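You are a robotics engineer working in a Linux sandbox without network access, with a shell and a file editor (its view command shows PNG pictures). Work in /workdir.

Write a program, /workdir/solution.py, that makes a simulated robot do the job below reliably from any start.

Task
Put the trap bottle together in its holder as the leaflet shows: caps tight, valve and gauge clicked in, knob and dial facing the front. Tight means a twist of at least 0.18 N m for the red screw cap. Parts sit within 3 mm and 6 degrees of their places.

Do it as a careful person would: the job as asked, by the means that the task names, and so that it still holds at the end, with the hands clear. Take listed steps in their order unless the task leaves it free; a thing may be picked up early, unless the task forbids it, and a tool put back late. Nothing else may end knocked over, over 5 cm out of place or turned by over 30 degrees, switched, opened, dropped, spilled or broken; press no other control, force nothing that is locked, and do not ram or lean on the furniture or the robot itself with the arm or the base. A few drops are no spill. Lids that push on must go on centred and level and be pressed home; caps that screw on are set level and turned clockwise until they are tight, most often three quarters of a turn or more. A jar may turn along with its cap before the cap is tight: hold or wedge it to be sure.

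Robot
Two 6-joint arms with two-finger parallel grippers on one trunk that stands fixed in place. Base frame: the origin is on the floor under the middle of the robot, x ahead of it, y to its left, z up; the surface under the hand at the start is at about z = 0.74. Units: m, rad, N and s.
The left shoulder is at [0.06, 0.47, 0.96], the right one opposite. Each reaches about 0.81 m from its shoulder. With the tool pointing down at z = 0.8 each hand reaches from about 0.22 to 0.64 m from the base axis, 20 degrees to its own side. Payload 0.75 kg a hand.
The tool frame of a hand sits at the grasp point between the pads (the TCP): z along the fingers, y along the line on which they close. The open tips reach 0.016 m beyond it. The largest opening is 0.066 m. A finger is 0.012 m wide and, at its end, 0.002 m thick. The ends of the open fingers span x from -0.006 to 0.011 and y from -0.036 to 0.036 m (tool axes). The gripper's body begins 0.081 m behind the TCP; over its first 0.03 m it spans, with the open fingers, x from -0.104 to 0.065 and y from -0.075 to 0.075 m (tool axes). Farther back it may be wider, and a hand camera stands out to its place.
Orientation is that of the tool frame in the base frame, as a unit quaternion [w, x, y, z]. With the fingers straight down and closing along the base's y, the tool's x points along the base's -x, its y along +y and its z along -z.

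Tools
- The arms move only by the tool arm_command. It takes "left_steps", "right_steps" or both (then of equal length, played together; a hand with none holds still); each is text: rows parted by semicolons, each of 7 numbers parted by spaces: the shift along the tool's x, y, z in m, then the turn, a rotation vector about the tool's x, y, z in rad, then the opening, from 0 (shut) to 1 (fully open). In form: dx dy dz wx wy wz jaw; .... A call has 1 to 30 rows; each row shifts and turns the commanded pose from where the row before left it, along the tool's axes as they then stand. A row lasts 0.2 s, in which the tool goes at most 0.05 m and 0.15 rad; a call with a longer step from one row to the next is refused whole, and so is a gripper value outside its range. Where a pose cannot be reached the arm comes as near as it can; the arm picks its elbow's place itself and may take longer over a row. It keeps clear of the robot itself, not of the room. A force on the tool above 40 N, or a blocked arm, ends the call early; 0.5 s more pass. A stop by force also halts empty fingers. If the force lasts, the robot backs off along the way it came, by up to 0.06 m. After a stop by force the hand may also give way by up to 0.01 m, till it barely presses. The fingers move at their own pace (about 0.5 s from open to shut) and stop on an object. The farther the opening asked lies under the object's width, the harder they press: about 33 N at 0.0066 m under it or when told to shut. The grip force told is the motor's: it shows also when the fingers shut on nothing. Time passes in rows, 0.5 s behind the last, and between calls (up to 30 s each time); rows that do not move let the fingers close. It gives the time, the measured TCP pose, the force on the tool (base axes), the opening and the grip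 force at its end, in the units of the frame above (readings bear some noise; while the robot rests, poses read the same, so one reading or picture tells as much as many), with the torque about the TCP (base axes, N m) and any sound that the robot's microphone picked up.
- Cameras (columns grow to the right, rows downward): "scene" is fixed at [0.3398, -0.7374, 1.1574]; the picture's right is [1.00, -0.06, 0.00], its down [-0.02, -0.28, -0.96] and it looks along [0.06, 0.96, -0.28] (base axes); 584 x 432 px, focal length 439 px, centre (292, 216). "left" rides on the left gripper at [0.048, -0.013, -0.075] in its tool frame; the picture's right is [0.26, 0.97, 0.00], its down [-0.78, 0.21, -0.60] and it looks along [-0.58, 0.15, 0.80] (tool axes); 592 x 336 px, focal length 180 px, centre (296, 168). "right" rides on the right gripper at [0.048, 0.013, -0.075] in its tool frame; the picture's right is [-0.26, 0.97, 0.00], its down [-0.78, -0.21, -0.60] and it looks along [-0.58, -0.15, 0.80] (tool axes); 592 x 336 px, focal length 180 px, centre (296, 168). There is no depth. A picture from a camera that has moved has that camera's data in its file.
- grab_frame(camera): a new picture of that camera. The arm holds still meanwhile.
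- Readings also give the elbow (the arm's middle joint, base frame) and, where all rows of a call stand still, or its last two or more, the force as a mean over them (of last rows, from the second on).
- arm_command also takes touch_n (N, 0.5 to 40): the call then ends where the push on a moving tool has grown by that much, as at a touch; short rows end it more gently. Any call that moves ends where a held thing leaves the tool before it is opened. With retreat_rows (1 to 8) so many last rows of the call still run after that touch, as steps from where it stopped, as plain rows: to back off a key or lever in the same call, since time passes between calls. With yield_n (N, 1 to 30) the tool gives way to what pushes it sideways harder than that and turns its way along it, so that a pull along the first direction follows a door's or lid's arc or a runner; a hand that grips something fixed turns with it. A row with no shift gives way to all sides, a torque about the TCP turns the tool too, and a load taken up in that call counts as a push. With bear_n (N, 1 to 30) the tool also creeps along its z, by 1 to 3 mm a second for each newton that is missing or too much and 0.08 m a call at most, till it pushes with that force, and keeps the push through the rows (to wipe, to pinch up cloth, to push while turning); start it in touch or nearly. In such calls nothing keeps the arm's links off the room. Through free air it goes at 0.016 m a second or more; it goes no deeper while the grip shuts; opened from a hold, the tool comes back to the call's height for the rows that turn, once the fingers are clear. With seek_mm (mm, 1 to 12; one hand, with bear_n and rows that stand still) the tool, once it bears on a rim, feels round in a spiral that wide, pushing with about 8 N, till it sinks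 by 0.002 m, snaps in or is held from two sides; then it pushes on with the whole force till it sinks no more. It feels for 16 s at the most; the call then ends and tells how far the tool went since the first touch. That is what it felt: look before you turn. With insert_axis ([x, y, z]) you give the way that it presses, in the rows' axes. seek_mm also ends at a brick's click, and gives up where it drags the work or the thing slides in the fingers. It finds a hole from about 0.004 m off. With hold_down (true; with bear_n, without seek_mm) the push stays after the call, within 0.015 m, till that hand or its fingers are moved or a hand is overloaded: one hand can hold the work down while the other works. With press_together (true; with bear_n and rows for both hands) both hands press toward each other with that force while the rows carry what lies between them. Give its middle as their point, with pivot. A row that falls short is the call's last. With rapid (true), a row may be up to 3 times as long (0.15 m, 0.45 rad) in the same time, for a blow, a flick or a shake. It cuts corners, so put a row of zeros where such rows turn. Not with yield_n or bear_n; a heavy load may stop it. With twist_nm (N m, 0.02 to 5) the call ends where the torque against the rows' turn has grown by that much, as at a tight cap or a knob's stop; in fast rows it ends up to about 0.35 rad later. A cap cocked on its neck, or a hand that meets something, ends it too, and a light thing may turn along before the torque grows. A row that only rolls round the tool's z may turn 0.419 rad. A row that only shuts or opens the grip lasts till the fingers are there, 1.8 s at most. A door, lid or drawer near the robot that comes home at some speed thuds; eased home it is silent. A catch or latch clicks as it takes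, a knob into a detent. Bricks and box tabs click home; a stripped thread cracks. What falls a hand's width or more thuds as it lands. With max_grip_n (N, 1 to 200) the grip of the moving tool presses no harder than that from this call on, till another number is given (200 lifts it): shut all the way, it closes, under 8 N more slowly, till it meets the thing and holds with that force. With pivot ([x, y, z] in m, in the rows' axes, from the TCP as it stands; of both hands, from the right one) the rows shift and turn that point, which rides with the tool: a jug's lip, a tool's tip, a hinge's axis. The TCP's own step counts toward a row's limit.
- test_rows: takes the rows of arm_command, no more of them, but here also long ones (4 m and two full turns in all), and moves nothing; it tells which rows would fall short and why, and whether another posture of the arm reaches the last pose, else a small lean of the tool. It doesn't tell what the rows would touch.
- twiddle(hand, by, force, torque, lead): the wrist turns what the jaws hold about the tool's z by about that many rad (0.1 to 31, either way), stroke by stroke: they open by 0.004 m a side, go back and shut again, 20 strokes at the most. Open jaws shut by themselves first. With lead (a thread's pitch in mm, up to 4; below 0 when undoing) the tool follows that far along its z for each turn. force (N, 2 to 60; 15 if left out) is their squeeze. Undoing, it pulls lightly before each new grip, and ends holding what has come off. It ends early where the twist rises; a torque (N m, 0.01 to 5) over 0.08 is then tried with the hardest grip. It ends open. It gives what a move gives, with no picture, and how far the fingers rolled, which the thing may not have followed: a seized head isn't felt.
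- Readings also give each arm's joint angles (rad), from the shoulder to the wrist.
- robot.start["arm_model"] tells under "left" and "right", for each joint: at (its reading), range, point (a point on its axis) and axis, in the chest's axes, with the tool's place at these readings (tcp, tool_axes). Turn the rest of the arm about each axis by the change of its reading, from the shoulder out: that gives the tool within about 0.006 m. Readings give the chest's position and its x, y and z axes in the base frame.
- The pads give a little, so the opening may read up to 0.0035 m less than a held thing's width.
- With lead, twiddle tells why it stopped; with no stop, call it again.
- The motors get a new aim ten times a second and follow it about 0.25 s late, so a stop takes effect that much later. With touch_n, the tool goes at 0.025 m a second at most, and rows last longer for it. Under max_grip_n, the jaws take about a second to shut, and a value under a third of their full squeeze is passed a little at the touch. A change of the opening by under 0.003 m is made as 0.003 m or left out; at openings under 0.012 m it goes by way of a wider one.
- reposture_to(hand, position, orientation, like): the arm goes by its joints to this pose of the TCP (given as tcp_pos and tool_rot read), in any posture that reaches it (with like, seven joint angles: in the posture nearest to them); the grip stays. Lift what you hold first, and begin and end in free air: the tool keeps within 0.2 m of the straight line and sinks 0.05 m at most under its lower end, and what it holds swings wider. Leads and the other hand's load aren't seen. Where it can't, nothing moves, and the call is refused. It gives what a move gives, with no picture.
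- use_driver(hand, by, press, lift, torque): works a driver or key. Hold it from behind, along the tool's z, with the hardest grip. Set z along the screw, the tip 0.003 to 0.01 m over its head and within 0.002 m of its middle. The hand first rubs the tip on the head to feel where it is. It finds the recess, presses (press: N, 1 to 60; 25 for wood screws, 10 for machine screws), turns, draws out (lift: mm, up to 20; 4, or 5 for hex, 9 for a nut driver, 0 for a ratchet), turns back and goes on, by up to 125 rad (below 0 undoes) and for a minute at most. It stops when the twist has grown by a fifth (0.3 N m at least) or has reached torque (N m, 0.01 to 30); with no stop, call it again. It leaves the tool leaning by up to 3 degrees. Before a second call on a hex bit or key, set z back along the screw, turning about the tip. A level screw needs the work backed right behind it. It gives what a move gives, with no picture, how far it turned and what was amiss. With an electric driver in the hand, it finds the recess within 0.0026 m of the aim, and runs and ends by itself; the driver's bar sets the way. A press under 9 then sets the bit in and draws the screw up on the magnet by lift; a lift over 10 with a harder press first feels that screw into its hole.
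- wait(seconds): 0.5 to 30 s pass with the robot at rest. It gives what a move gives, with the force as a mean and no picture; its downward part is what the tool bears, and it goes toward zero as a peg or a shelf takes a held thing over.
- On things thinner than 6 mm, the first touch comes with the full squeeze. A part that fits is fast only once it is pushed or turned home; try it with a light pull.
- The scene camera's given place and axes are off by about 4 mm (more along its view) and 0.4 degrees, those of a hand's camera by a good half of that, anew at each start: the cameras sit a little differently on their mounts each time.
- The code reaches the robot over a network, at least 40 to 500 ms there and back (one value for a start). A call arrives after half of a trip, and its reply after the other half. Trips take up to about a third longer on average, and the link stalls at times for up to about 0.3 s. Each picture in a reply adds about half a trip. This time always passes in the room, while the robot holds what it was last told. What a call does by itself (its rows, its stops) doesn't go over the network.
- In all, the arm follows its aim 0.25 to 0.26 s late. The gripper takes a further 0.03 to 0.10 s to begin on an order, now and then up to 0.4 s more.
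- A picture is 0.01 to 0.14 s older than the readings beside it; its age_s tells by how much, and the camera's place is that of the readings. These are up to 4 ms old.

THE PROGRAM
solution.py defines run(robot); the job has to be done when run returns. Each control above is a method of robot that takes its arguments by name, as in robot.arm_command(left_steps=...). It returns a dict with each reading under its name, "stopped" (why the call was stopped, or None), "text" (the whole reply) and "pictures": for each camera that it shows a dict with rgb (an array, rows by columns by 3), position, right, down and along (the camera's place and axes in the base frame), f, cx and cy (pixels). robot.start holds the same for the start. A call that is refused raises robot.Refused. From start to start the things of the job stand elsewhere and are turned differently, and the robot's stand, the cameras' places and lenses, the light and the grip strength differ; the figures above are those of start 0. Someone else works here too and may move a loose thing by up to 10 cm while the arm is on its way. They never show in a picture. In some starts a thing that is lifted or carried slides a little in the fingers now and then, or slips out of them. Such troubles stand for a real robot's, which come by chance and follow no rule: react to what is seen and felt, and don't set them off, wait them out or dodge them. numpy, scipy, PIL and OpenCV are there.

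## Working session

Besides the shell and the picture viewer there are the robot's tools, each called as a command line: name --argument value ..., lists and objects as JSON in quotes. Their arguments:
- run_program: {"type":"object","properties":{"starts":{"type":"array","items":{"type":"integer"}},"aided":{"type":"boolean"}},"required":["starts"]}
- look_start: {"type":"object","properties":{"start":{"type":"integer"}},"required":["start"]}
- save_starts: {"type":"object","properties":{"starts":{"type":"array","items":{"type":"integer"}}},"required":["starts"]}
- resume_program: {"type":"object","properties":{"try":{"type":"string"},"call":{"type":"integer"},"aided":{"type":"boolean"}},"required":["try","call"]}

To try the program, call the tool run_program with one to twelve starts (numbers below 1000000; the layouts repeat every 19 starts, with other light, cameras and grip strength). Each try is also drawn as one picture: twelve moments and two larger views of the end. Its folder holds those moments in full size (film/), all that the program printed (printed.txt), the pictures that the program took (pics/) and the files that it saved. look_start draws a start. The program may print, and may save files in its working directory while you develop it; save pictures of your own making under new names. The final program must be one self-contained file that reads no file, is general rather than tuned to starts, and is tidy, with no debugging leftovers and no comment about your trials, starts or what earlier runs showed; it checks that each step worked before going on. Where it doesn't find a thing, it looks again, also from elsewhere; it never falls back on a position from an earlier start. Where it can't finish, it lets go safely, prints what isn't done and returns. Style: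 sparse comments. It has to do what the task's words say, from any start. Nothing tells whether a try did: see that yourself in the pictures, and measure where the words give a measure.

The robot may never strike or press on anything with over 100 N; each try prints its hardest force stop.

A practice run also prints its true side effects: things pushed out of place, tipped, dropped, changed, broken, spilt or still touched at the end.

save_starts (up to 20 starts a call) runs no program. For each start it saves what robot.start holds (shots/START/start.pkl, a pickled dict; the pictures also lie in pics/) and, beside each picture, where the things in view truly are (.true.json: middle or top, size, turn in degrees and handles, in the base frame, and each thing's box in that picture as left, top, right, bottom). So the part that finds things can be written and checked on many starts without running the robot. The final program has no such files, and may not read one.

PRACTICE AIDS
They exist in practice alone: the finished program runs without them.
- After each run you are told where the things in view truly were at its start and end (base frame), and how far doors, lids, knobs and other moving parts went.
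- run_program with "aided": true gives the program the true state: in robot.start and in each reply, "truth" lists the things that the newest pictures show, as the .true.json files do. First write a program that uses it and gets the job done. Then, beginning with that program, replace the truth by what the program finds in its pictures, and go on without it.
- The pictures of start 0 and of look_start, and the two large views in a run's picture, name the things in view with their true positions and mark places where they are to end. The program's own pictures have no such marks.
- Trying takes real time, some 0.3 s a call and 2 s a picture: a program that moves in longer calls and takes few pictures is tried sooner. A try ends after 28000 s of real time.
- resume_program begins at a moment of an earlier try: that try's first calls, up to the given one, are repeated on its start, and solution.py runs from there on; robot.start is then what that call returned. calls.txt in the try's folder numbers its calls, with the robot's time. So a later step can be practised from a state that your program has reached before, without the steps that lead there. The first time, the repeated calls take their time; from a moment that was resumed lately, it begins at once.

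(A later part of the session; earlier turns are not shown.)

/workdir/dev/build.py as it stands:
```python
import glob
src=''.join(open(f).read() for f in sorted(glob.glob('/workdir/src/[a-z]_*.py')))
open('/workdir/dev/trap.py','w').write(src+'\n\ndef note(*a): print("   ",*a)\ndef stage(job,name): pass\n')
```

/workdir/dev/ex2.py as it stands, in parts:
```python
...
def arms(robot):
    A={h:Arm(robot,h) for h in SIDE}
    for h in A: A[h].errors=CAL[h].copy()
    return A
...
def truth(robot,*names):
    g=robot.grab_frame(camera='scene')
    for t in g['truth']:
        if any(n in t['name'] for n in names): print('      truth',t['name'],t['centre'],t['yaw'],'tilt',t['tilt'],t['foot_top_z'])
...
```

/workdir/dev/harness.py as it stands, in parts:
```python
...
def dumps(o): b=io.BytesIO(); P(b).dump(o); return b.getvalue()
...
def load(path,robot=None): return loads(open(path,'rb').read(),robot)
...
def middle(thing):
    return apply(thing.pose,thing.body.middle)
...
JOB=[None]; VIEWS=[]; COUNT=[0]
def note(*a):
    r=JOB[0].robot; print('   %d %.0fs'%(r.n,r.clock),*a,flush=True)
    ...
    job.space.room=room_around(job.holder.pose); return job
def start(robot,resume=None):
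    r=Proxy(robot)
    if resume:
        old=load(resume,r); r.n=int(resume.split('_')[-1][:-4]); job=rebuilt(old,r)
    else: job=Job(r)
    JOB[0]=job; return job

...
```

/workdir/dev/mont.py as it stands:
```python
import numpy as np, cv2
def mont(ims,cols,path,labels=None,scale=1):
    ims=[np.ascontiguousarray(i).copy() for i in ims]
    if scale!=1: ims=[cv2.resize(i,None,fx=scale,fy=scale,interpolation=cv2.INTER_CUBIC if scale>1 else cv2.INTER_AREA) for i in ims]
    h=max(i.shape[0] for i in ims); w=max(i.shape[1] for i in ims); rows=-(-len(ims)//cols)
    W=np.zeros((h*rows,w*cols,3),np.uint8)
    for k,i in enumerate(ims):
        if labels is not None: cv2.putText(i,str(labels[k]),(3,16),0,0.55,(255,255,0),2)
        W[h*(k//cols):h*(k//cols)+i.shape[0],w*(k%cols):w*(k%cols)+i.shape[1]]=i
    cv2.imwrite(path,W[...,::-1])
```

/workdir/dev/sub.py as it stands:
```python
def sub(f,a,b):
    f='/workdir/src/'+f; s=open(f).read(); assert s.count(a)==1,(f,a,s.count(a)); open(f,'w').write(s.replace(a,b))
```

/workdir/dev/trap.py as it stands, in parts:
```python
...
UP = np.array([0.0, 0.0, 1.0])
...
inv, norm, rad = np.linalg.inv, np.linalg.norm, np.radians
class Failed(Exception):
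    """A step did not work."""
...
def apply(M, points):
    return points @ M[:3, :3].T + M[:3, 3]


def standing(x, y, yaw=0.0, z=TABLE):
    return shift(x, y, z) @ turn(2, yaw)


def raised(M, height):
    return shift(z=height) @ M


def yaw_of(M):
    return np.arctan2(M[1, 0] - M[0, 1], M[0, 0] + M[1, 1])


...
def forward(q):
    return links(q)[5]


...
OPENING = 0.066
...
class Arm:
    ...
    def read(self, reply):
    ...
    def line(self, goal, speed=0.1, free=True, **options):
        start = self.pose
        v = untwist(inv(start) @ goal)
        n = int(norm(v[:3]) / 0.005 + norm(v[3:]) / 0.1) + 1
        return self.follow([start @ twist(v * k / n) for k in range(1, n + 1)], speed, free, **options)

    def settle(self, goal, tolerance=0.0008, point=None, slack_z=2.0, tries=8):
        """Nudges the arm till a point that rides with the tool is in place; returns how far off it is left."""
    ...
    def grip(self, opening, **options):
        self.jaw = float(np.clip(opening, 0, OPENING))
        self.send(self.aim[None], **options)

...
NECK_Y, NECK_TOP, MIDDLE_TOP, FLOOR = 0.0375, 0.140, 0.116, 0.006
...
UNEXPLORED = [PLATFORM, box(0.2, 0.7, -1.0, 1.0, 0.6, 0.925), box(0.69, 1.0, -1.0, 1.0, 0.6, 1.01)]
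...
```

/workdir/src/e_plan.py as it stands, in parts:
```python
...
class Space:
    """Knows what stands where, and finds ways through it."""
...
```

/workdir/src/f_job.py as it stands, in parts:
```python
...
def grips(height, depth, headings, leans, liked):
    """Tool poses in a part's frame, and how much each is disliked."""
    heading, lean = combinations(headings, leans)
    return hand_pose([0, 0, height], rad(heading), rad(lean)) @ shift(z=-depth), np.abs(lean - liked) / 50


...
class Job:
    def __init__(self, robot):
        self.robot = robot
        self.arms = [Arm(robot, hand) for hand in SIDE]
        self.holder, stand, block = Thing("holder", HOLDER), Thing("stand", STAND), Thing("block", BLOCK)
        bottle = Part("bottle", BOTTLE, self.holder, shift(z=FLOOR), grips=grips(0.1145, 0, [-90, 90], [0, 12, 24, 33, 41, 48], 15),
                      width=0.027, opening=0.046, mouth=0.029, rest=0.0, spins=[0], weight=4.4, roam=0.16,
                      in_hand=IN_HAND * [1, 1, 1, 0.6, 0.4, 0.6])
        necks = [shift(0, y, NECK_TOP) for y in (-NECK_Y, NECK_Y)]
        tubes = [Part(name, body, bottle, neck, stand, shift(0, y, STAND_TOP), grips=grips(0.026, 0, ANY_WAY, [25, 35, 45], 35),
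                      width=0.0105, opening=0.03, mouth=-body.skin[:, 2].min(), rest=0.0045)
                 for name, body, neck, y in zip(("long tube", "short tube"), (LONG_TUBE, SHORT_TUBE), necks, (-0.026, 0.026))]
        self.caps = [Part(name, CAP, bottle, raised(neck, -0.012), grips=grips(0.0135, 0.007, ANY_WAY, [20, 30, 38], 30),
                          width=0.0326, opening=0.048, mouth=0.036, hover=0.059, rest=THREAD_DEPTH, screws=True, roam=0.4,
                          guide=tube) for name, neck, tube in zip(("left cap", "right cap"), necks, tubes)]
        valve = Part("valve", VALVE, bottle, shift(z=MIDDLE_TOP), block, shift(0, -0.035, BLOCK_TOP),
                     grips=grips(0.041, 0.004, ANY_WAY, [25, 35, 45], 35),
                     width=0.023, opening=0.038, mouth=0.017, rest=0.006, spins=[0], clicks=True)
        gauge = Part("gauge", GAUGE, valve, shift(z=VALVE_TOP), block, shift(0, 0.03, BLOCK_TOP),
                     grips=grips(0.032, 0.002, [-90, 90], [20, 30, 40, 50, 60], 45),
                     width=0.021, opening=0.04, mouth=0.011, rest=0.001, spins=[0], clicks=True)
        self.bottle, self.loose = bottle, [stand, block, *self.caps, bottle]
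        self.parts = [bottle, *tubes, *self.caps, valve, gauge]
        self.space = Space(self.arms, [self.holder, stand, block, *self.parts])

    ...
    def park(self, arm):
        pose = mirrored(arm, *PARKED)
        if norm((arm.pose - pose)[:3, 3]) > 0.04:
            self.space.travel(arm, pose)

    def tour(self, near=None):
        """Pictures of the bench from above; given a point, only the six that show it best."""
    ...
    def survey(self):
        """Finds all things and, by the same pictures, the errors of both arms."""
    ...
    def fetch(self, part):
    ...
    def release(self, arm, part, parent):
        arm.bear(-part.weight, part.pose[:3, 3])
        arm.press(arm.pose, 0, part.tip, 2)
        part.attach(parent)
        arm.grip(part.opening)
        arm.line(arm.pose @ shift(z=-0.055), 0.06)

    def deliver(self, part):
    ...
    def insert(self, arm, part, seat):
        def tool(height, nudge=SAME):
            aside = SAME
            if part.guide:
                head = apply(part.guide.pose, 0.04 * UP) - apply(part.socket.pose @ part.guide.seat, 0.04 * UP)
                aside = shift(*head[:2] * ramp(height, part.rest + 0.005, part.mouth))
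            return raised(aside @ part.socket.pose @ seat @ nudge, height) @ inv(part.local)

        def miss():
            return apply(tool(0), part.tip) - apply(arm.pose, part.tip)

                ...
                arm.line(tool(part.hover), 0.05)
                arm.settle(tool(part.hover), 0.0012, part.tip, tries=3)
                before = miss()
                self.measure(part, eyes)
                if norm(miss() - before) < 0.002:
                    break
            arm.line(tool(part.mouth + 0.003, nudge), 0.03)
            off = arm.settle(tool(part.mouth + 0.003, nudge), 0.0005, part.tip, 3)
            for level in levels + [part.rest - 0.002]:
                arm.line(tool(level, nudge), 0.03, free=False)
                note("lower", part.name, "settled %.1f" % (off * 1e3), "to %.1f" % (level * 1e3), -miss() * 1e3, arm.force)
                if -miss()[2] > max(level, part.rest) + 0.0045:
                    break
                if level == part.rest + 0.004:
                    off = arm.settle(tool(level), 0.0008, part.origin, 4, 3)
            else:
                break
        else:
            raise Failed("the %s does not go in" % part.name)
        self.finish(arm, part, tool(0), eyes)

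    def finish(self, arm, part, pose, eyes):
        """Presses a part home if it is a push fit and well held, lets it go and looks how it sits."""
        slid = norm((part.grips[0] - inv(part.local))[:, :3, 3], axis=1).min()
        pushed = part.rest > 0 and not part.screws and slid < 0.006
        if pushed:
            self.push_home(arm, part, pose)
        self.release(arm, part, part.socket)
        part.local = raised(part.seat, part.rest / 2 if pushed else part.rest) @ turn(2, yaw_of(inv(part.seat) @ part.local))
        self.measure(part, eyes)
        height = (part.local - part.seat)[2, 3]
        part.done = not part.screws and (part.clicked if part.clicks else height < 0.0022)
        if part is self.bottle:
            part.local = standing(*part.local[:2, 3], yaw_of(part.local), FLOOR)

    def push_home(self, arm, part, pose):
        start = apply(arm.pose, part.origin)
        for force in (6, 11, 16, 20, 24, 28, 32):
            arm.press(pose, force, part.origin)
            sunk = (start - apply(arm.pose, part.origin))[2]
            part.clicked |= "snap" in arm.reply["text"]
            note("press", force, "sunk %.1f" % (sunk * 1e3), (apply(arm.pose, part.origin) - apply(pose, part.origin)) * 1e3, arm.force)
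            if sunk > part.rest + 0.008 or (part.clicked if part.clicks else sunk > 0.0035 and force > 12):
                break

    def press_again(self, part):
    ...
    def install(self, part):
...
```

```bash
cd /workdir && ls runs | tail -20 && tail -n 32 runs/027_start47/printed.txt | cut -c1-260 && cat dev/stats.py dev/dry.py dev/show.py
```

```text
022_start2
022_start3
022_start4
022_start5
023_start0
024_start0
025_start0
026_start0
027_start39
027_start40
027_start41
027_start42
027_start44
027_start46
027_start47
027_start48
027_start49
027_start53
027_start55
027_start56
  File "/workdir/dev/trap.py", line 215, in send
    raise Failed("the %s arm was stopped: %s" % (self.hand, self.reply["stopped"]))
trap.Failed: the left arm was stopped: stopped in row 7 (left hand): the held thing left the tool; the commanded pose is now the measured one

During handling of the above exception, another exception occurred:

Traceback (most recent call last):
  File "/workdir/dev/harness.py", line 106, in full
    try: job.install(p); note('DONE',p.name)
         ~~~~~~~~~~~^^^
  File "/workdir/dev/trap.py", line 1489, in install
    self.recover(part)
    ~~~~~~~~~~~~^^^^^^
  File "/workdir/dev/trap.py", line 1474, in recover
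    self.search(root)
    ~~~~~~~~~~~^^^^^^
  File "/workdir/dev/harness.py", line 71, in g
    try: return f(s,*a,**k)
                ~^^^^^^^^^^
  File "/workdir/dev/trap.py", line 1201, in search
    if was is not None and self.find(self.tour(was[:3, 3]), thing) or self.find(self.tour(), thing):
                           ~~~~~~~~~^^^^^^^^^^^^^^^^^^^^^^^^^^^^^^
  File "/workdir/dev/trap.py", line 1171, in find
    heights, yaws, flips, least = outlines(thing)
                                  ~~~~~~~~^^^^^^^
  File "/workdir/dev/trap.py", line 1098, in outlines
    return {"stand": ([0.005, STAND_TOP], HALF_TURN, [0, PI], 0.27), "block": ([BLOCK_TOP], HALF_TURN, [0, PI], 0.27),
           ~~~~~~~~~~~~~~~~~~~~~~~~~~~~~~~~~~~~~~~~~~~~~~~~~~~~~~~~~~~~~~~~~~~~~~~~~~~~~~~~~~~~~~~~~~~~~~~~~~~~~~~~~~~
KeyError: 'gauge'
   446 899s GAVE UP gauge
import re,sys,glob,collections,numpy as np
D=collections.defaultdict(list)
for d in sorted(glob.glob('/workdir/runs/%s_start*'%sys.argv[1])):
    f=d+'/log.txt' if glob.glob(d+'/log.txt') else d+'/printed.txt'; s=d.split('start')[-1]; tw=[]; out=[]
    for l in open(f):
        m=re.search(r's (confirm|inspect|locate) (?:left |right )?([a-z ]+) like ([\d.]+)',l)
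        if m: D[m[1]+' '+m[2]].append((float(m[3]),s))
        m=re.search(r's find (?:left |right )?([a-z ]+) \[(.*)\]',l)
        if m: D['find '+m[1]].append((max([float(x) for x in re.findall(r'\d\.\d+',m[2])]+[0]),s))
        m=re.search(r'twist depth ([\d.]+) \[.*?\] \[(.*?)\]',l)
        if m: tw.append(('' if float(m[1])>=0.6 else '.')+str(int(float(m[2].split()[-1]))))
        if 'DONE' in l and 'cap' in l: out.append(' '.join(tw)); tw=[]
    if len(sys.argv)>2:
        for o in out: print(s,o)
for k,v in sorted(D.items()):
    v.sort(); print('%-20s n=%3d'%(k,len(v)),' '.join('%.2f(%s)'%x for x in v[:6]),'| med %.2f max %.2f'%(v[len(v)//2][0],v[-1][0]))
import sys,json,glob,pickle,time; sys.path.insert(0,'/workdir/dev')
import numpy as np, trap
from trap import *
np.set_printoptions(precision=1,suppress=True,linewidth=170)
def truth_pose(t):
    y=rad(t.get('yaw',90)-90); n=t['name']; c=np.array(t['centre'])
    off={'three-neck bottle':.0135}.get(n,0)
    return standing(c[0]-off*np.cos(y),c[1]-off*np.sin(y),y)
def layout(s):
    T={}
    for f in glob.glob(f'/workdir/shots/{s}/pics/*.true.json'):
        d=json.load(open(f)); d=d if isinstance(d,list) else d.get('things',d)
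        for t in d: T[t['name']+str(t['centre'])]=t
    try:
        for e in pickle.load(open(f'/workdir/runs/022_start{s}/survey.pkl','rb'))['L']:
            for t in e['truth']: T[t['name']+str(t['centre'])]=t
    except FileNotFoundError: pass
    g=lambda k:[truth_pose(t) for t in T.values() if k in t['name']]
    h={0:(.482,.09),1:(.482,.09),2:(.532,-.009),4:(.532,.19),10:(.482,-.06)}.get(s,(.482,.04))
    return dict(holder=standing(*h,PI),bottle=g('three-neck'),stand=g('tube stand'),block=g('fitting'),caps=g('screw cap'))
class R:
    class Refused(Exception): pass
    def __init__(s,n): s.start=pickle.load(open(f'/workdir/shots/{n}/start.pkl','rb'))
def track(self,path,speed=0,free=True,**o): self.q=np.array(path[-1]); self.reply=dict(text='snap',stopped=None); self.torque=np.ones(3); return None
Arm.track=track
def grip(self,o,**k): self.jaw=self.gap=o
Arm.grip=grip; Arm.press=lambda *a,**k:None
Job.confirm=Job.measure=lambda *a,**k:None
Job.inspect=lambda *a:0
def close(self,arm,part,force=0): arm.jaw=0; arm.gap=part.width
Job.close=close
_v=Space.vantage
def vantage(self,arm,points,*a,**k):
    t=time.time(); M=_v(self,arm,points,*a,**k)
    if M is None: LOG.append('NO-VANTAGE')
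    else:
        e=(M@arm.eye())[:3,3]; r=e-points.mean(0); o=a[2][0]-points.mean(0)
        LOG.append('w(%.0f,el%.0f,az%.0f,v%.1f,%.1fs)'%(norm(r)*100,np.degrees(np.arcsin(r[2]/norm(r))),np.degrees(wrap(np.arctan2(r[1],r[0])-np.arctan2(o[1],o[0]))),in_sight(points,e,self.obstacles(arm)).mean(),time.time()-t))
    return M
Space.vantage=vantage
LOG=[]
def note(*a):
    if a[0] in('decide','TROUBLE'): LOG.append(' '.join(map(str,a[2:])))
trap.note=note
_s=Job.stroke_plan
def sp(self,cap):
    arm,row=_s(self,cap); LOG.append('strokes %s %d'%(arm.hand,5*len(row)-5)); return arm,row
Job.stroke_plan=sp
def setup(s):
    L=layout(s); rng=np.random.default_rng(s); job=Job(R(s)); hx,hy=L['holder'][:2,3]
    job.holder.local=L['holder']; stand,block,c1,c2,b=job.loose
    b.local=L['bottle'][0]; block.local=L['block'][0]
    stand.local=L['stand'][0] if L['stand'] else standing(hx+rng.uniform(-.02,.09),hy+rng.uniform(.17,.25),PI+rng.uniform(-.5,.5))
    caps=L['caps']+[standing(hx-.1,hy+.22)]; caps=sorted(caps[:2],key=lambda M:-M[1,3]); c1.local,c2.local=caps
    job.space.room=room_around(job.holder.pose)
    for a in job.arms: a.q=a.solve(mirrored(a,*PARKED))[0]
    return job
if __name__=='__main__':
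  for s in map(int,sys.argv[1:]):
    job=setup(s); print('== layout',s)
    for p in job.parts:
        LOG.clear(); t=time.time()
        try: job.install(p)
        except Failed as e:
            LOG.append('FAILED '+str(e)); p.parent=p.socket; p.local=p.seat
            for a in job.arms: a.q=a.solve(mirrored(a,*PARKED))[0]
        print('  %-10s %.1fs'%(p.name,time.time()-t),' | '.join(LOG),flush=True)
from harness import *
from mont import mont
# show.py run scale half file...
run,scale,half=sys.argv[1],int(sys.argv[2]),int(sys.argv[3]); ims=[]; L=[]
for n in sys.argv[4:]:
    job,views,part=load(f'/workdir/runs/{run}/{n}.pkl')
    for v in views:
        revive(v); K=job.space.known(); c=middle(part[0]) if part and part[0].local is not None else None
        crop=(c,half) if half and c is not None else None
        ims+=[overlay(v,K,scale,crop)]; L.append(n+' '+v.arm.hand)
        if os.environ.get('RAW'): ims+=[overlay(v,[],scale,crop)]; L.append('')
mont(ims,int(os.environ.get('COLS',2)),'/workdir/v/a.png',L)
```

```bash
cd /workdir && ls runs/027_start47 | head -80 | tr '\n' ' '; ls runs/027_start47/film; tail -n 14 runs/027_start47/calls.txt | cut -c1-300
```

```text
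calls.txt confirm_129.pkl confirm_131.pkl confirm_171.pkl confirm_173.pkl confirm_201.pkl confirm_203.pkl confirm_265.pkl confirm_267.pkl confirm_308.pkl confirm_310.pkl confirm_379.pkl confirm_381.pkl confirm_419.pkl confirm_42.pkl confirm_421.pkl confirm_44.pkl confirm_82.pkl confirm_84.pkl film film.png inspect_137.pkl inspect_139.pkl inspect_179.pkl inspect_181.pkl inspect_276.pkl inspect_278.pkl inspect_389.pkl inspect_391.pkl inspect_427.pkl inspect_53.pkl inspect_55.pkl inspect_90.pkl inspect_92.pkl measure_100.pkl measure_124.pkl measure_146.pkl measure_166.pkl measure_185.pkl measure_197.pkl measure_262.pkl measure_282.pkl measure_287.pkl measure_304.pkl measure_376.pkl measure_398.pkl measure_403.pkl measure_414.pkl measure_61.pkl measure_78.pkl pics printed.txt search_446.pkl solution.py stage_124.pkl stage_137.pkl stage_166.pkl stage_179.pkl stage_197.pkl stage_262.pkl stage_276.pkl stage_304.pkl stage_376.pkl stage_38.pkl stage_389.pkl stage_414.pkl stage_427.pkl stage_53.pkl stage_78.pkl stage_90.pkl survey_38.pkl 00_0s.png
01_45s.png
02_74s.png
03_121s.png
04_170s.png
05_216s.png
06_301s.png
07_374s.png
08_522s.png
09_727s.png
10_809s.png
11_905s.png
436 871.6 s arm_command
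437 872.0 s grab_frame
438 876.9 s arm_command
439 883.4 s arm_command
440 883.8 s grab_frame
441 890.9 s arm_command
442 891.3 s grab_frame
443 896.0 s arm_command
444 896.4 s grab_frame
445 898.7 s arm_command
446 899.2 s grab_frame
447 903.7 s arm_command
448 904.2 s grab_frame
449 904.9 s grab_frame
```

```bash
cd /workdir && grep -n -A12 "stage 414" runs/027_start47/printed.txt | cut -c1-220; grep -h -E "TROUBLE|DROPPED|left the tool|thud|hunt" runs/027_start*/printed.txt | cut -c1-200 | head -50; sed -n 415,432p runs/027_start47/calls.txt
```

```text
187:== stage 414 after valve, clock 821, real 1674
188-   414 821s DONE valve
189-   414 821s decide gauge left lean 30 goal
190-   419 836s confirm gauge like 0.36 moved [  0.5  -0.5   0.1   0.8  13.4 -30.7]
191-         truth gauge: d[1.1 3.1 0.3] yaw -61/-62 tilt 0.4/0
192-   421 839s confirm gauge like 0.41 moved [-0.5 -0.2  0.   0.5 16.6 -9.9]
193-         truth gauge: d[1.1 3.4 0.3] yaw -62/-62 tilt 0.6/0
194-   427 848s inspect gauge like 0.32 gap 21.1 [0. 0. 0.]
195-         truth gauge: d[0.1 4.1 0.3] yaw -62/-62 tilt 0.2/1
196-== stage 427 after gauge, clock 848, real 1710
197-   427 848s decide gauge left lean 30 goal
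198-      [428 851s] stopped in row 7 (left hand): the held thing left the tool; the commanded pose is now the measured one heard: thud, thud
199-   428 851s TROUBLE the left arm was stopped: stopped in row 7 (left hand): the held thing left the tool; the commanded pose is now the measured one
   388 680s hunt valve [0.33, 0.46, 0.44, 0.46, 0.31, 0.43, 0.38, 0.32, 0.37, 0.23, 0.28] [  0.7  -2.5   2.3 -36.3 -25.7  19.2]
   511 810s TROUBLE the valve does not go in
   620 921s TROUBLE the valve does not go in
   708 1024s hunt gauge [0.22, 0.34, 0.34, 0.26, 0.25, 0.24, 0.22, 0.34, 0.21, 0.21, 0.31] [  0.3  -2.8   2.  -19.1   4.   20.9]
   49 97s hunt bottle [0.03, 0.08, 0.05, 0.08, 0.07, 0.04, 0.06, 0.05, 0.05, 0.05, 0.04] [  2.1  -5.5 -23.6 -17.1  -4.8  10.6]
      [50 98s] stopped in row 1 (right hand): the held thing left the tool; the commanded pose is now the measured one
   50 98s TROUBLE the right arm was stopped: stopped in row 1 (right hand): the held thing left the tool; the commanded pose is now the measured one
   51 99s DROPPED bottle [ 446.3 -194.7  744.1]
      [366 614s] stopped in row 4 (right hand): the held thing left the tool; the commanded pose is now the measured one
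      [428 851s] stopped in row 7 (left hand): the held thing left the tool; the commanded pose is now the measured one heard: thud, thud
   428 851s TROUBLE the left arm was stopped: stopped in row 7 (left hand): the held thing left the tool; the commanded pose is now the measured one
   429 852s DROPPED gauge [379.2 -47.6 870.6]
trap.Failed: the left arm was stopped: stopped in row 7 (left hand): the held thing left the tool; the commanded pose is now the measured one
      [374 734s] stopped in row 4 (right hand): the held thing left the tool; the commanded pose is now the measured one
   174 254s TROUBLE the left cap is not where it was
   51 96s hunt bottle [0.13, 0.13, 0.2, 0.13, 0.12, 0.12, 0.12, 0.12, 0.19, 0.12, 0.11] [-0.3  4.6  4.7 70.   1.2 -0.7]
   298 474s TROUBLE the right cap is not where it was
   524 806s TROUBLE the valve does not go in
   511 872s TROUBLE the valve does not go in
   514 874s hunt valve [0.41, 0.52, 0.41, 0.52, 0.33, 0.27, 0.41, 0.25, 0.4, 0.28, 0.34] [   0.2   -5.     0.2 -142.9  -12.4   24.1]
   582 951s TROUBLE the valve does not go in
   663 1040s TROUBLE the valve does not go in
   753 1138s TROUBLE the valve does not go in
   846 1238s TROUBLE the valve does not go in
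   926 1326s TROUBLE the valve does not go in
   1007 1413s TROUBLE the valve does not go in
   457 806s TROUBLE the valve does not go in
   546 906s TROUBLE the valve does not go in
   625 993s TROUBLE the valve does not go in
   628 996s TROUBLE no way to bring the valve to its place
   631 999s TROUBLE no way to bring the valve to its place
   634 1002s TROUBLE no way to bring the valve to its place
   637 1006s TROUBLE no way to bring the valve to its place
   640 1009s TROUBLE no way to bring the valve to its place
   643 1012s TROUBLE no way to bring the valve to its place
415 830.4 s arm_command
416 832.3 s arm_command
417 833.5 s arm_command
418 836.5 s arm_command
419 836.9 s grab_frame
420 839.0 s arm_command
421 839.4 s grab_frame
422 840.9 s arm_command
423 842.0 s arm_command
424 844.3 s arm_command
425 845.7 s arm_command
426 847.6 s arm_command
427 848.1 s grab_frame
428 851.3 s arm_command
429 852.5 s arm_command
430 853.8 s arm_command
431 856.0 s arm_command
432 857.4 s arm_command
```

View /workdir/runs/027_start47/film.png

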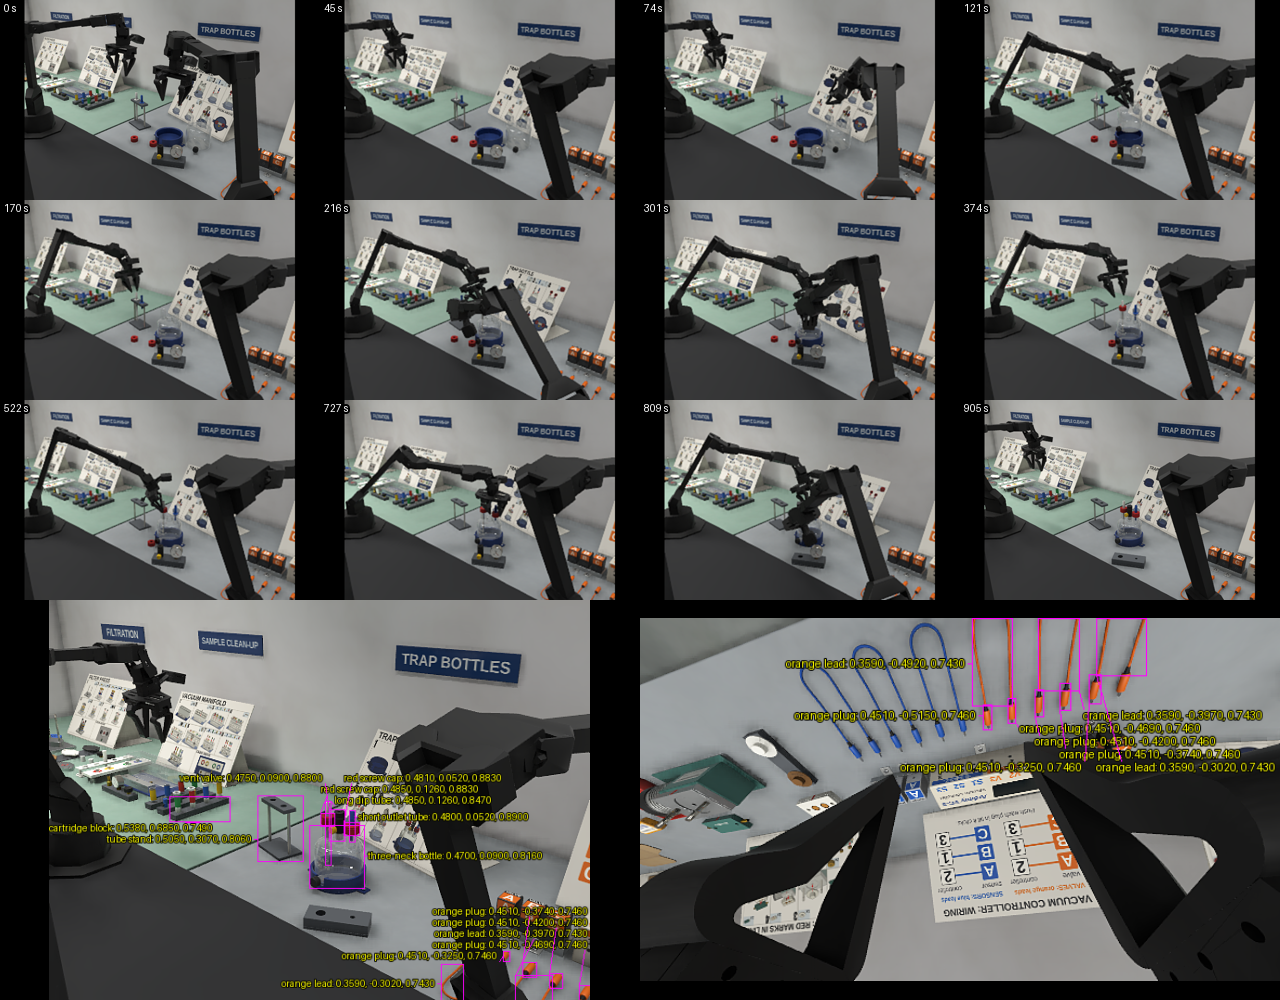

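```bash
cd /workdir && for s in 39 40 41 42 44 46 47 48 49 53 55 56; do echo "-- $s"; awk '/DONE right cap/{f=1} /DONE valve/{f=0} f' runs/027_start$s/printed.txt | grep -E "lower|press" | awk '{ if ($3=="lower") printf "L[%s %s %s] ", $9,$10,$11; else printf "P%s:%s ", $4,$6 } END{print ""}' | cut -c1-700; done
```

```text
-- 39
L[[ 2.1 -1.2] L[[ 1.8 -0.9] L[[ 1.6 -2.2] L[[ 2.1 -1.3] L[[ 2.6 -1.4] P6:1.9 P11:4.0 P16:5.3 P20:9.1 
-- 40
L[[-0.6 2.9 13.8]] L[[ 3. 3.1] L[[ 2.8 2.8] L[[ 4.2 3.5] L[[ 2.6 1.7] L[[-0.7 3.4 13.5]] L[[ 0.7 2.7] L[[-0.1 3.5 13.4]] L[[-0.3 2.2 13.1]] L[[ 1.6 3.1] L[[-0.6 1.7 14.] L[[ 0.2 3.] L[[-0.5 2.3 11.7]] L[[-0.3 2.9 13.3]] L[[-1.1 2.2 10.1]] P6:0.9 P11:2.2 P16:3.1 P20:7.1 
-- 41
L[[ 2.2 -2.9] P6:2.2 P11:3.9 P16:6.5 P20:8.4 
-- 42
L[[1.2 1. 9.2]] P6:2.3 P11:3.3 P16:4.0 P20:7.1 P24:8.6 
-- 44
L[[-0.6 -1.5 9.3]] P6:1.5 P11:2.6 P16:3.6 P20:7.7 
-- 46
L[[ 1.1 -0.4] L[[ 1.8 -1.8] L[[ 0.7 -0.8] P6:3.8 P11:6.0 P16:7.2 P20:9.1 P24:11.5 
-- 47
L[[ 1.2 -0.8] P6:0.9 P11:2.5 P16:6.5 
-- 48
L[[0.3 1.4 8.1]] P6:1.3 P11:2.7 P16:6.8 
-- 49
L[[ 1.8 -0.] L[[1.3 0.3 7.5]] P6:2.6 P11:3.4 P16:4.2 P20:7.5 
-- 53
L[[ 0.8 -3.2] L[[-0.2 -1.9 12.6]] L[[-1. -3. 12.8]] L[[ 2.8 -5.4] L[[ 0.2 -3.1] L[[-0.1 -1.7 14.6]] L[[ 1.7 -3.] L[[ 0.3 -2.5] L[[-0.4 -1.7 12.] L[[-0.1 -2.3 8.6]] P6:1.4 P11:2.1 P16:2.9 P20:3.2 P24:6.8 
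-- 55
L[[-0. -2.4 11.2]] L[[ 0.5 -2.2] L[[ 0.3 -2.7] L[[ 1. -2.7] L[[ 0.4 -2.8] L[[ 0.3 -6.] L[[ 0.2 -2.8] L[[ 0.6 -2.] L[[-0.3 -2. 12.4]] L[[ 0.8 -4.] L[[ 0.3 -3.] L[[ 2.3 -2.2] L[[ 0.8 -2.1] L[[ 0.5 -1.9] L[[-0.4 -2.5 12.7]] L[[ 0.2 -2.1] L[[ 0.1 -2.9] L[[ 1.2 -4.] L[[ 0.3 -2.6] L[[ 0.7 -2.5] L[[-0.2 -2.6 12.5]] L[[ 0.6 -3.] L[[ 0.9 -4.] L[[ 0.9 -3.7] L[[ 0.6 -3.2] L[[-0.2 -3. 12.4]] L[[ 0.6 -3.] L[[ 3.1 -5.2] L[[-0.1 -2.5 12.8]] L[[ 0.5 -1.2] L[[ 0.4 -2.4] L[[-0.5 -2.8 11.1]] L[[-0.3 -2.2 12.7]] L[[ 0.4 -3.3] L[[ 0.8 -3.2] L[[ 2.2 -2.2] L[[ 0.8 -2.7] L[[ 0.9 -3.1] L[[-0.1 -2.4 12.6]] L[[ 3. -3.6] L[[ 0.6 -2.8] L[[-0.3 -1.9 12.8]] L[[-0. -3.3 12.9]] L[[ 0.7 -2.7] L[[-0.3 -1.9 12.7]] L[[-0. -2.3 
-- 56
L[[-0.4 -3.2 12.4]] L[[ 0.2 -4.1] L[[-0.6 -2.2 12.3]] L[[ 4.2 -3.7] L[[ 0.2 -4.1] L[[ 0.2 -2.2] L[[-0.5 -2.6 13.2]] L[[-0.3 -3.5 14.3]] L[[ 0.5 -3.5] L[[ 0.7 -4.] L[[ 1.5 -4.9] L[[ 1.6 -3.9] L[[ 0.3 -2.7] L[[-0.5 -3.8 12.2]] L[[-0.8 -2.5 12.9]] L[[ 3.5 -3.7] L[[-0.9 -4.9 12.2]] L[[ 2.9 -2.5] 
```

```bash
cd /workdir && awk '/DONE right cap/{f=1} /DONE valve/{f=0} f' runs/027_start56/printed.txt | cut -c1-230 | head -40
```

```text
   372 692s DONE right cap
   372 692s decide valve left lean 35 goal
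   376 703s confirm valve like 0.65 moved [-0.1  0.   0.   2.7 -0.2 11.8]
         truth valve: d[-0.6  2.6  0.6] yaw -109/-111 tilt 0.3/0
   378 705s confirm valve like 0.63 moved [ 0.1  0.3  0.  -0.9 -2.5 -0.1]
         truth valve: d[-0.7  2.3  0.7] yaw -109/-111 tilt 0.3/0
   384 713s inspect valve like 0.52 gap 22.0 [0. 0. 0.]
         truth valve: d[0.9 1.7 0.1] yaw -109/-110 tilt 0.3/1
== stage 384 after valve, clock 713, real 1425
   384 713s decide valve left lean 35 goal
   386 718s inspect valve like 0.50 gap 22.0 [0. 0. 0.]
         truth valve: d[ 0.8  3.1 -1.1] yaw -92/-93 tilt 0.1/0
   392 732s locate valve like 0.55 [[0.49, 420.31], [0.58, 239.5]] change [  1.7   0.1   1.6   2.9  -6.5 -15.2] off [-0.2 -0.1 23.8  6.4 -2.4 35.1]
         truth valve: d[-0.4  4.2  0.6] yaw -92/-93 tilt 0.4/0 | bottle: d[-1.2  4.7  0.2] yaw -94/-94 tilt 0.1/0
   398 740s lower valve settled 0.3 to 4.0 [-0.4 -3.2 12.4] [-1.4  2.4  8.3]
   401 742s locate valve like 0.53 [[0.5, 408.57], [0.51, 244.08]] change [  0.8  -0.4  -0.1 -39.4  -7.9  -2.5] off [ -0.2  -0.5  24.4 -35.  -11.8  38.5]
         truth valve: d[-0.9  3.4  0.2] yaw -91/-92 tilt 2.2/3 | bottle: d[-0.9  4.2  0.3] yaw -93/-94 tilt 0.1/0
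   409 753s lower valve settled 0.3 to 4.0 [ 0.2 -4.1 12. ] [-2.   3.   8.7]
   412 755s locate valve like 0.53 [[0.49, 402.15], [0.46, 242.12]] change [  1.3  -1.1   0.3 -50.2 -18.    5.8] off [ -0.4  -1.3  24.1 -49.3 -10.2  43.7]
         truth valve: d[-1.2  3.3 -0.1] yaw -90/-92 tilt 2.9/3 | bottle: d[-1.3  4.4  0.3] yaw -93/-93 tilt 0.1/0
   415 758s locate valve like 0.53 [[0.46, 394.68], [0.53, 238.69]] change [-0.3 -0.3  0.1  2.2  3.3 -4.5] off [-0.9 -1.  23.5  7.5  0.6 39. ]
         truth valve: d[-1.   3.8  0.2] yaw -91/-92 tilt 0.4/0 | bottle: d[-1.5  4.3  0.2] yaw -93/-93 tilt 0.1/0
   419 764s lower valve settled 0.5 to 4.0 [-0.6 -2.2 12.3] [-3.5  3.4  7.7]
   422 766s locate valve like 0.53 [[0.49, 402.34], [0.51, 239.19]] change [ -0.   -0.5   0.2 -15.    0.4  -7. ] off [ -1.1   0.1  24.8 -11.7  -0.3  31.1]
         truth valve: d[-0.9  3.5  0.4] yaw -91/-92 tilt 0.7/1 | bottle: d[-1.6  4.3  0.1] yaw -93/-93 tilt 0.1/0
   432 778s lower valve settled 0.5 to 4.0 [ 4.2 -3.7 18.3] [-1.7  3.6 10.1]
   436 780s locate valve like 0.51 [[0.45, 402.01], [0.57, 242.11]] change [  0.1  -0.3   0.1 -11.3  -4.7  -2.6] off [-1.  -0.2 24.2 -6.8 -6.8 31.7]
         truth valve: d[-0.8  3.8  0.8] yaw -91/-92 tilt 0.6/1 | bottle: d[-1.5  4.3  0. ] yaw -93/-93 tilt 0.1/0
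   442 790s lower valve settled 0.1 to 4.0 [ 0.2 -4.1 12.9] [-0.9  3.   8.2]
   445 791s locate valve like 0.50 [[0.46, 407.83], [0.51, 243.44]] change [  0.2  -0.9  -0.1 -51.5 -19.  -11.9] off [ -0.4  -0.6  24.5 -53.2 -18.   26.6]
         truth valve: d[-0.6  4.1  0.2] yaw -90/-92 tilt 3.3/3 | bottle: d[-0.9  3.8  0.2] yaw -92/-92 tilt 0.1/0
   450 796s locate valve like 0.50 [[0.42, 407.71], [0.58, 242.38]] change [ 0.1 -0.4  0.2  0.9 -7.1 -0.4] off [-2.2  0.6 25.5  8.  -4.3 41.9]
         truth valve: d[-1.   3.5  0.1] yaw -89/-91 tilt 0.6/1 | bottle: d[-0.9  3.6  0.2] yaw -92/-92 tilt 0.1/0
   453 799s locate valve like 0.50 [[0.43, 392.66], [0.55, 238.64]] change [-0.2  0.2 -0.1  7.  13.3 -7.4] off [-1.7 -1.  23.1 10.9 11.6 40.5]
         truth valve: d[-0.7  3.4  0.7] yaw -89/-90 tilt 0.8/1 | bottle: d[-0.8  3.7  0.2] yaw -92/-92 tilt 0.1/0
   457 806s lower valve settled 0.5 to 4.0 [ 0.2 -2.2 14.2] [-0.7  2.8  9.7]
   457 806s TROUBLE the valve does not go in
   460 808s inspect valve like 0.44 gap 22.0 [0. 0. 0.]
         truth valve: d[-1.   3.9  0.3] yaw -89/-90 tilt 0.9/0
== stage 460 after valve, clock 808, real 1777
```

```bash
cd /workdir && cat > dev/p1.py <<'EOF'
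from sub import sub
F='f_job.py'
sub(F,'width=0.023, opening=0.038, mouth=0.017, rest=0.006,','width=0.023, opening=0.038, mouth=0.017, rest=0.0113,')
sub(F,'''            for level in levels + [part.rest - 0.002]:
                arm.line(tool(level, nudge), 0.03, free=False)
                note("lower", part.name, "settled %.1f" % (off * 1e3), "to %.1f" % (level * 1e3), -miss() * 1e3, arm.force)
                if -miss()[2] > max(level, part.rest) + 0.0045:
                    break
                if level == part.rest + 0.004:
                    off = arm.settle(tool(level), 0.0008, part.origin, 4, 3)
            else:
                break
        else:
            raise Failed("the %s does not go in" % part.name)
        self.finish(arm, part, tool(0), eyes)

    def finish(self, arm, part, pose, eyes):
        """Presses a part home if it is a push fit and well held, lets it go and looks how it sits."""
        slid = norm((part.grips[0] - inv(part.local))[:, :3, 3], axis=1).min()
        pushed = part.rest > 0 and not part.screws and slid < 0.006
        if pushed:
            self.push_home(arm, part, pose)
        self.release(arm, part, part.socket)
''','''            for level in levels + [part.rest - 0.002]:
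                arm.line(tool(level, nudge), 0.03, free=False)
                note("lower", part.name, "settled %.1f" % (off * 1e3), "to %.1f" % (level * 1e3), -miss() * 1e3, arm.force)
                if -miss()[2] > max(level, part.rest) + 0.0045:
                    break
                if level == part.rest + 0.004:
                    off = arm.settle(tool(level), 0.0008, part.origin, 4, 3)
            else:
                if self.finish(arm, part, tool(0), eyes):
                    return
        raise Failed("the %s does not go in" % part.name)

    def finish(self, arm, part, pose, eyes):
        """Presses a well held push fit home, lets the part go and looks how it sits; False if it stands on the rim."""
        slid = norm((part.grips[0] - inv(part.local))[:, :3, 3], axis=1).min()
        pushed = part.rest > 0 and not part.screws and slid < 0.006
        if pushed and not self.push_home(arm, part, pose):
            return False
        self.release(arm, part, part.socket)
''')
sub(F,'''        part.local = raised(part.seat, part.rest / 2 if pushed else part.rest) @''','''        part.local = raised(part.seat, 0.001 if pushed else part.rest) @''')
sub(F,'''            part.local = standing(*part.local[:2, 3], yaw_of(part.local), FLOOR)

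''','''            part.local = standing(*part.local[:2, 3], yaw_of(part.local), FLOOR)
        return True

''')
sub(F,'''            sunk = (start - apply(arm.pose, part.origin))[2]
''','''            sunk, height = (start - apply(arm.pose, part.origin))[2], apply(arm.pose - pose, part.origin)[2]
''')
sub(F,'''            if sunk > part.rest + 0.008 or (part.clicked if part.clicks else sunk > 0.0035 and force > 12):
                break
''','''            if height < -0.008 or (part.clicked if part.clicks else sunk > 0.0035 and force > 12):
                break
            if force > 6 and height > part.mouth - 0.004:
                return False
        return True
''')
EOF
cd dev && python p1.py && python - <<'EOF'
import re
s=open('/workdir/dev/harness.py').read()
s=s.replace("""def note(*a):
    r=JOB[0].robot; print('   %d %.0fs'%(r.n,r.clock),*a,flush=True)""","""def note(*a):
    r=JOB[0].robot; print('   %d %.0fs'%(r.n,r.clock),*a,flush=True)
    if a[0] in ('TROUBLE','DROPPED','GAVE UP','MISSED','SUMMARY'): say('%d %.0fs'%(r.n,r.clock),*a)
OUT=[sys.stdout]
def say(*a): OUT[0].write(' '.join(map(str,a))[:170]+'\\n'); OUT[0].flush()""")
s=s.replace("""def start(robot,resume=None):
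""","""def start(robot,resume=None):
    OUT[0]=sys.stdout; sys.stdout=open('log.txt','w')
""")
open('/workdir/dev/harness.py','w').write(s)
EOF
python build.py; grep -n "truth" /workdir/runs/027_start47/printed.txt | tail -2; python - <<'EOF'
import sys; sys.path.insert(0,'/workdir/dev')
from harness import *
job,views,part=load('/workdir/runs/027_start47/search_446.pkl')
for v in views[:2]: print(v.truth[:12] if v.truth else None)
job,views,part=load('/workdir/runs/027_start47/inspect_427.pkl')
print([t for t in views[0].truth if 'gauge' in t['name'] or 'valve' in t['name']])
EOF
```

```text
195:         truth gauge: d[0.1 4.1 0.3] yaw -62/-62 tilt 0.2/1
201:         truth gauge true [0.259, 0.008, 0.032]
[{'name': 'three-neck bottle', 'centre': [0.47, 0.09, 0.816], 'size': [0.113, 0.14, 0.14], 'yaw': -94.0, 'tilt': 0, 'foot_top_z': [0.746, 0.886]}, {'name': 'long dip tube', 'centre': [0.485, 0.126, 0.847], 'size': [0.023, 0.023, 0.158], 'yaw': -94.0, 'tilt': 0, 'foot_top_z': [0.768, 0.926]}, {'name': 'short outlet tube', 'centre': [0.48, 0.052, 0.89], 'size': [0.023, 0.023, 0.072], 'yaw': -79.0, 'tilt': 0, 'foot_top_z': [0.854, 0.926]}, {'name': 'red screw cap', 'centre': [0.485, 0.126, 0.883], 'size': [0.034, 0.034, 0.019], 'yaw': -128.0, 'tilt': 0, 'foot_top_z': [0.874, 0.893]}, {'name': 'red screw cap', 'centre': [0.481, 0.052, 0.883], 'size': [0.034, 0.034, 0.019], 'yaw': -46.0, 'tilt': 0, 'foot_top_z': [0.874, 0.893]}, {'name': 'vent valve', 'centre': [0.475, 0.09, 0.88], 'size': [0.024, 0.04, 0.067], 'yaw': -92.0, 'tilt': 1, 'foot_top_z': [0.846, 0.913]}, {'name': 'vacuum gauge', 'centre': [0.259, 0.008, 0.032], 'size': [0.048, 0.022, 0.068], 'yaw': 156.0, 'tilt': 143, 'foot_top_z': [-0.01, 0.073]}, {'name': 'fitting block', 'centre': [0.336, -0.03, 0.753], 'size':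 [0.13, 0.05, 0.026], 'yaw': -62.0, 'tilt': 0, 'foot_top_z': [0.74, 0.766]}, {'name': 'orange plug', 'centre': [0.451, -0.469, 0.746], 'size': [0.013, 0.013, 0.048], 'yaw': 90.0, 'tilt': 90, 'foot_top_z': [0.74, 0.753]}, {'name': 'orange lead', 'centre': [0.359, -0.397, 0.743], 'corners': [[0.307, -0.379, 0.742], [0.307, -0.416, 0.742], [0.429, -0.42, 0.746], [0.429, -0.374, 0.746]], 'top_z': 0.747}, {'name': 'orange plug', 'centre': [0.451, -0.42, 0.746], 'size': [0.013, 0.013, 0.048], 'yaw': 90.0, 'tilt': 90, 'foot_top_z': [0.74, 0.753]}, {'name': 'orange plug', 'centre': [0.451, -0.374, 0.746], 'size': [0.013, 0.013, 0.048], 'yaw': 90.0, 'tilt': 90, 'foot_top_z': [0.74, 0.753]}]
[{'name': 'three-neck bottle', 'centre': [0.47, 0.09, 0.816], 'size': [0.113, 0.14, 0.14], 'yaw': -94.0, 'tilt': 0, 'foot_top_z': [0.746, 0.886]}, {'name': 'long dip tube', 'centre': [0.485, 0.126, 0.847], 'size': [0.023, 0.023, 0.158], 'yaw': -94.0, 'tilt': 0, 'foot_top_z': [0.768, 0.926]}, {'name': 'short outlet tube', 'centre': [0.48, 0.052, 0.89], 'size': [0.023, 0.023, 0.072], 'yaw': -79.0, 'tilt': 0, 'foot_top_z': [0.854, 0.926]}, {'name': 'red screw cap', 'centre': [0.485, 0.126, 0.883], 'size': [0.034, 0.034, 0.019], 'yaw': -128.0, 'tilt': 0, 'foot_top_z': [0.874, 0.893]}, {'name': 'red screw cap', 'centre': [0.481, 0.052, 0.883], 'size': [0.034, 0.034, 0.019], 'yaw': -46.0, 'tilt': 0, 'foot_top_z': [0.874, 0.893]}, {'name': 'vent valve', 'centre': [0.475, 0.09, 0.88], 'size': [0.024, 0.04, 0.067], 'yaw': -92.0, 'tilt': 1, 'foot_top_z': [0.846, 0.913]}, {'name': 'vacuum gauge', 'centre': [0.259, 0.008, 0.032], 'size': [0.048, 0.022, 0.068], 'yaw': 156.0, 'tilt': 143, 'foot_top_z': [-0.01, 0.073]}, {'name': 'fitting block', 'centre': [0.336, -0.03, 0.753], 'size': [0.13, 0.05, 0.026], 'yaw':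 -62.0, 'tilt': 0, 'foot_top_z': [0.74, 0.766]}, {'name': 'orange lead', 'centre': [0.359, -0.492, 0.743], 'corners': [[0.307, -0.474, 0.742], [0.307, -0.511, 0.742], [0.429, -0.515, 0.746], [0.429, -0.469, 0.746]], 'top_z': 0.747}, {'name': 'orange plug', 'centre': [0.451, -0.515, 0.746], 'size': [0.013, 0.013, 0.048], 'yaw': 90.0, 'tilt': 90, 'foot_top_z': [0.74, 0.753]}, {'name': 'orange plug', 'centre': [0.451, -0.469, 0.746], 'size': [0.013, 0.013, 0.048], 'yaw': 90.0, 'tilt': 90, 'foot_top_z': [0.74, 0.753]}, {'name': 'orange lead', 'centre': [0.359, -0.397, 0.743], 'corners': [[0.307, -0.379, 0.742], [0.307, -0.416, 0.742], [0.429, -0.42, 0.746], [0.429, -0.374, 0.746]], 'top_z': 0.747}]
[{'name': 'vent valve', 'centre': [0.475, 0.09, 0.88], 'size': [0.024, 0.04, 0.067], 'yaw': -92.0, 'tilt': 1, 'foot_top_z': [0.846, 0.913]}, {'name': 'vacuum gauge', 'centre': [0.349, -0.056, 0.817], 'size': [0.048, 0.022, 0.068], 'yaw': -62.0, 'tilt': 1, 'foot_top_z': [0.783, 0.851]}]
```

```bash
cd /workdir && cat >> dev/harness.py <<'EOF'
def arm_drop(job,frac):
    """the next loaded travel lets its load fall on the way"""
    def travel(arm,goal,speed=0.2):
        if not job.space.load(arm): return Space.travel(job.space,arm,goal,speed)
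        del job.space.travel
        def track(path,speed):
            del arm.track; path=np.vstack([arm.q,path]); tips=forward(path)[:,:3,3]; s=np.r_[0,np.cumsum(norm(np.diff(tips,axis=0),axis=1))]
            k=max(int(np.searchsorted(s,frac*s[-1])),1); arm.track(path[1:k+1],speed)
            arm.grip(arm.gap+0.012); arm.grip(0); raise Failed('let fall')
        arm.track=track
        return Space.travel(job.space,arm,goal,speed)
    job.space.travel=travel
def drops(robot):
    job=start(robot); job.survey(); job.install(job.bottle); rng=np.random.default_rng(int(abs(job.arms[0].errors[0])*1e8)); at={}
    for p in job.parts[1:]:
        try:
            job.fetch(p); arm=p.parent; arm_drop(job,rng.uniform(0.05,0.9)); job.deliver(p)
        except Failed as e:
            at[p.name]=p.pose; say(p.name,e,middle(p)*1e3)
        job.space.__dict__.pop('travel',None)
        p.parent,p.local=p.socket,p.seat
    for p in job.parts[1:]: p.parent=p.local=None
    job.space.room=job.space.room+UNEXPLORED
    for a in job.arms: a.grip(OPENING)
    views=job.tour(); open('drops.pkl','wb').write(dumps((job,views,at)))
    for a in job.arms: job.park(a)
EOF
cat > solution.py <<'EOF'
import sys; sys.path.insert(0,'/workdir/dev')
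from harness import *
def run(robot): drops(robot)
EOF
```

```text
(no output)
```

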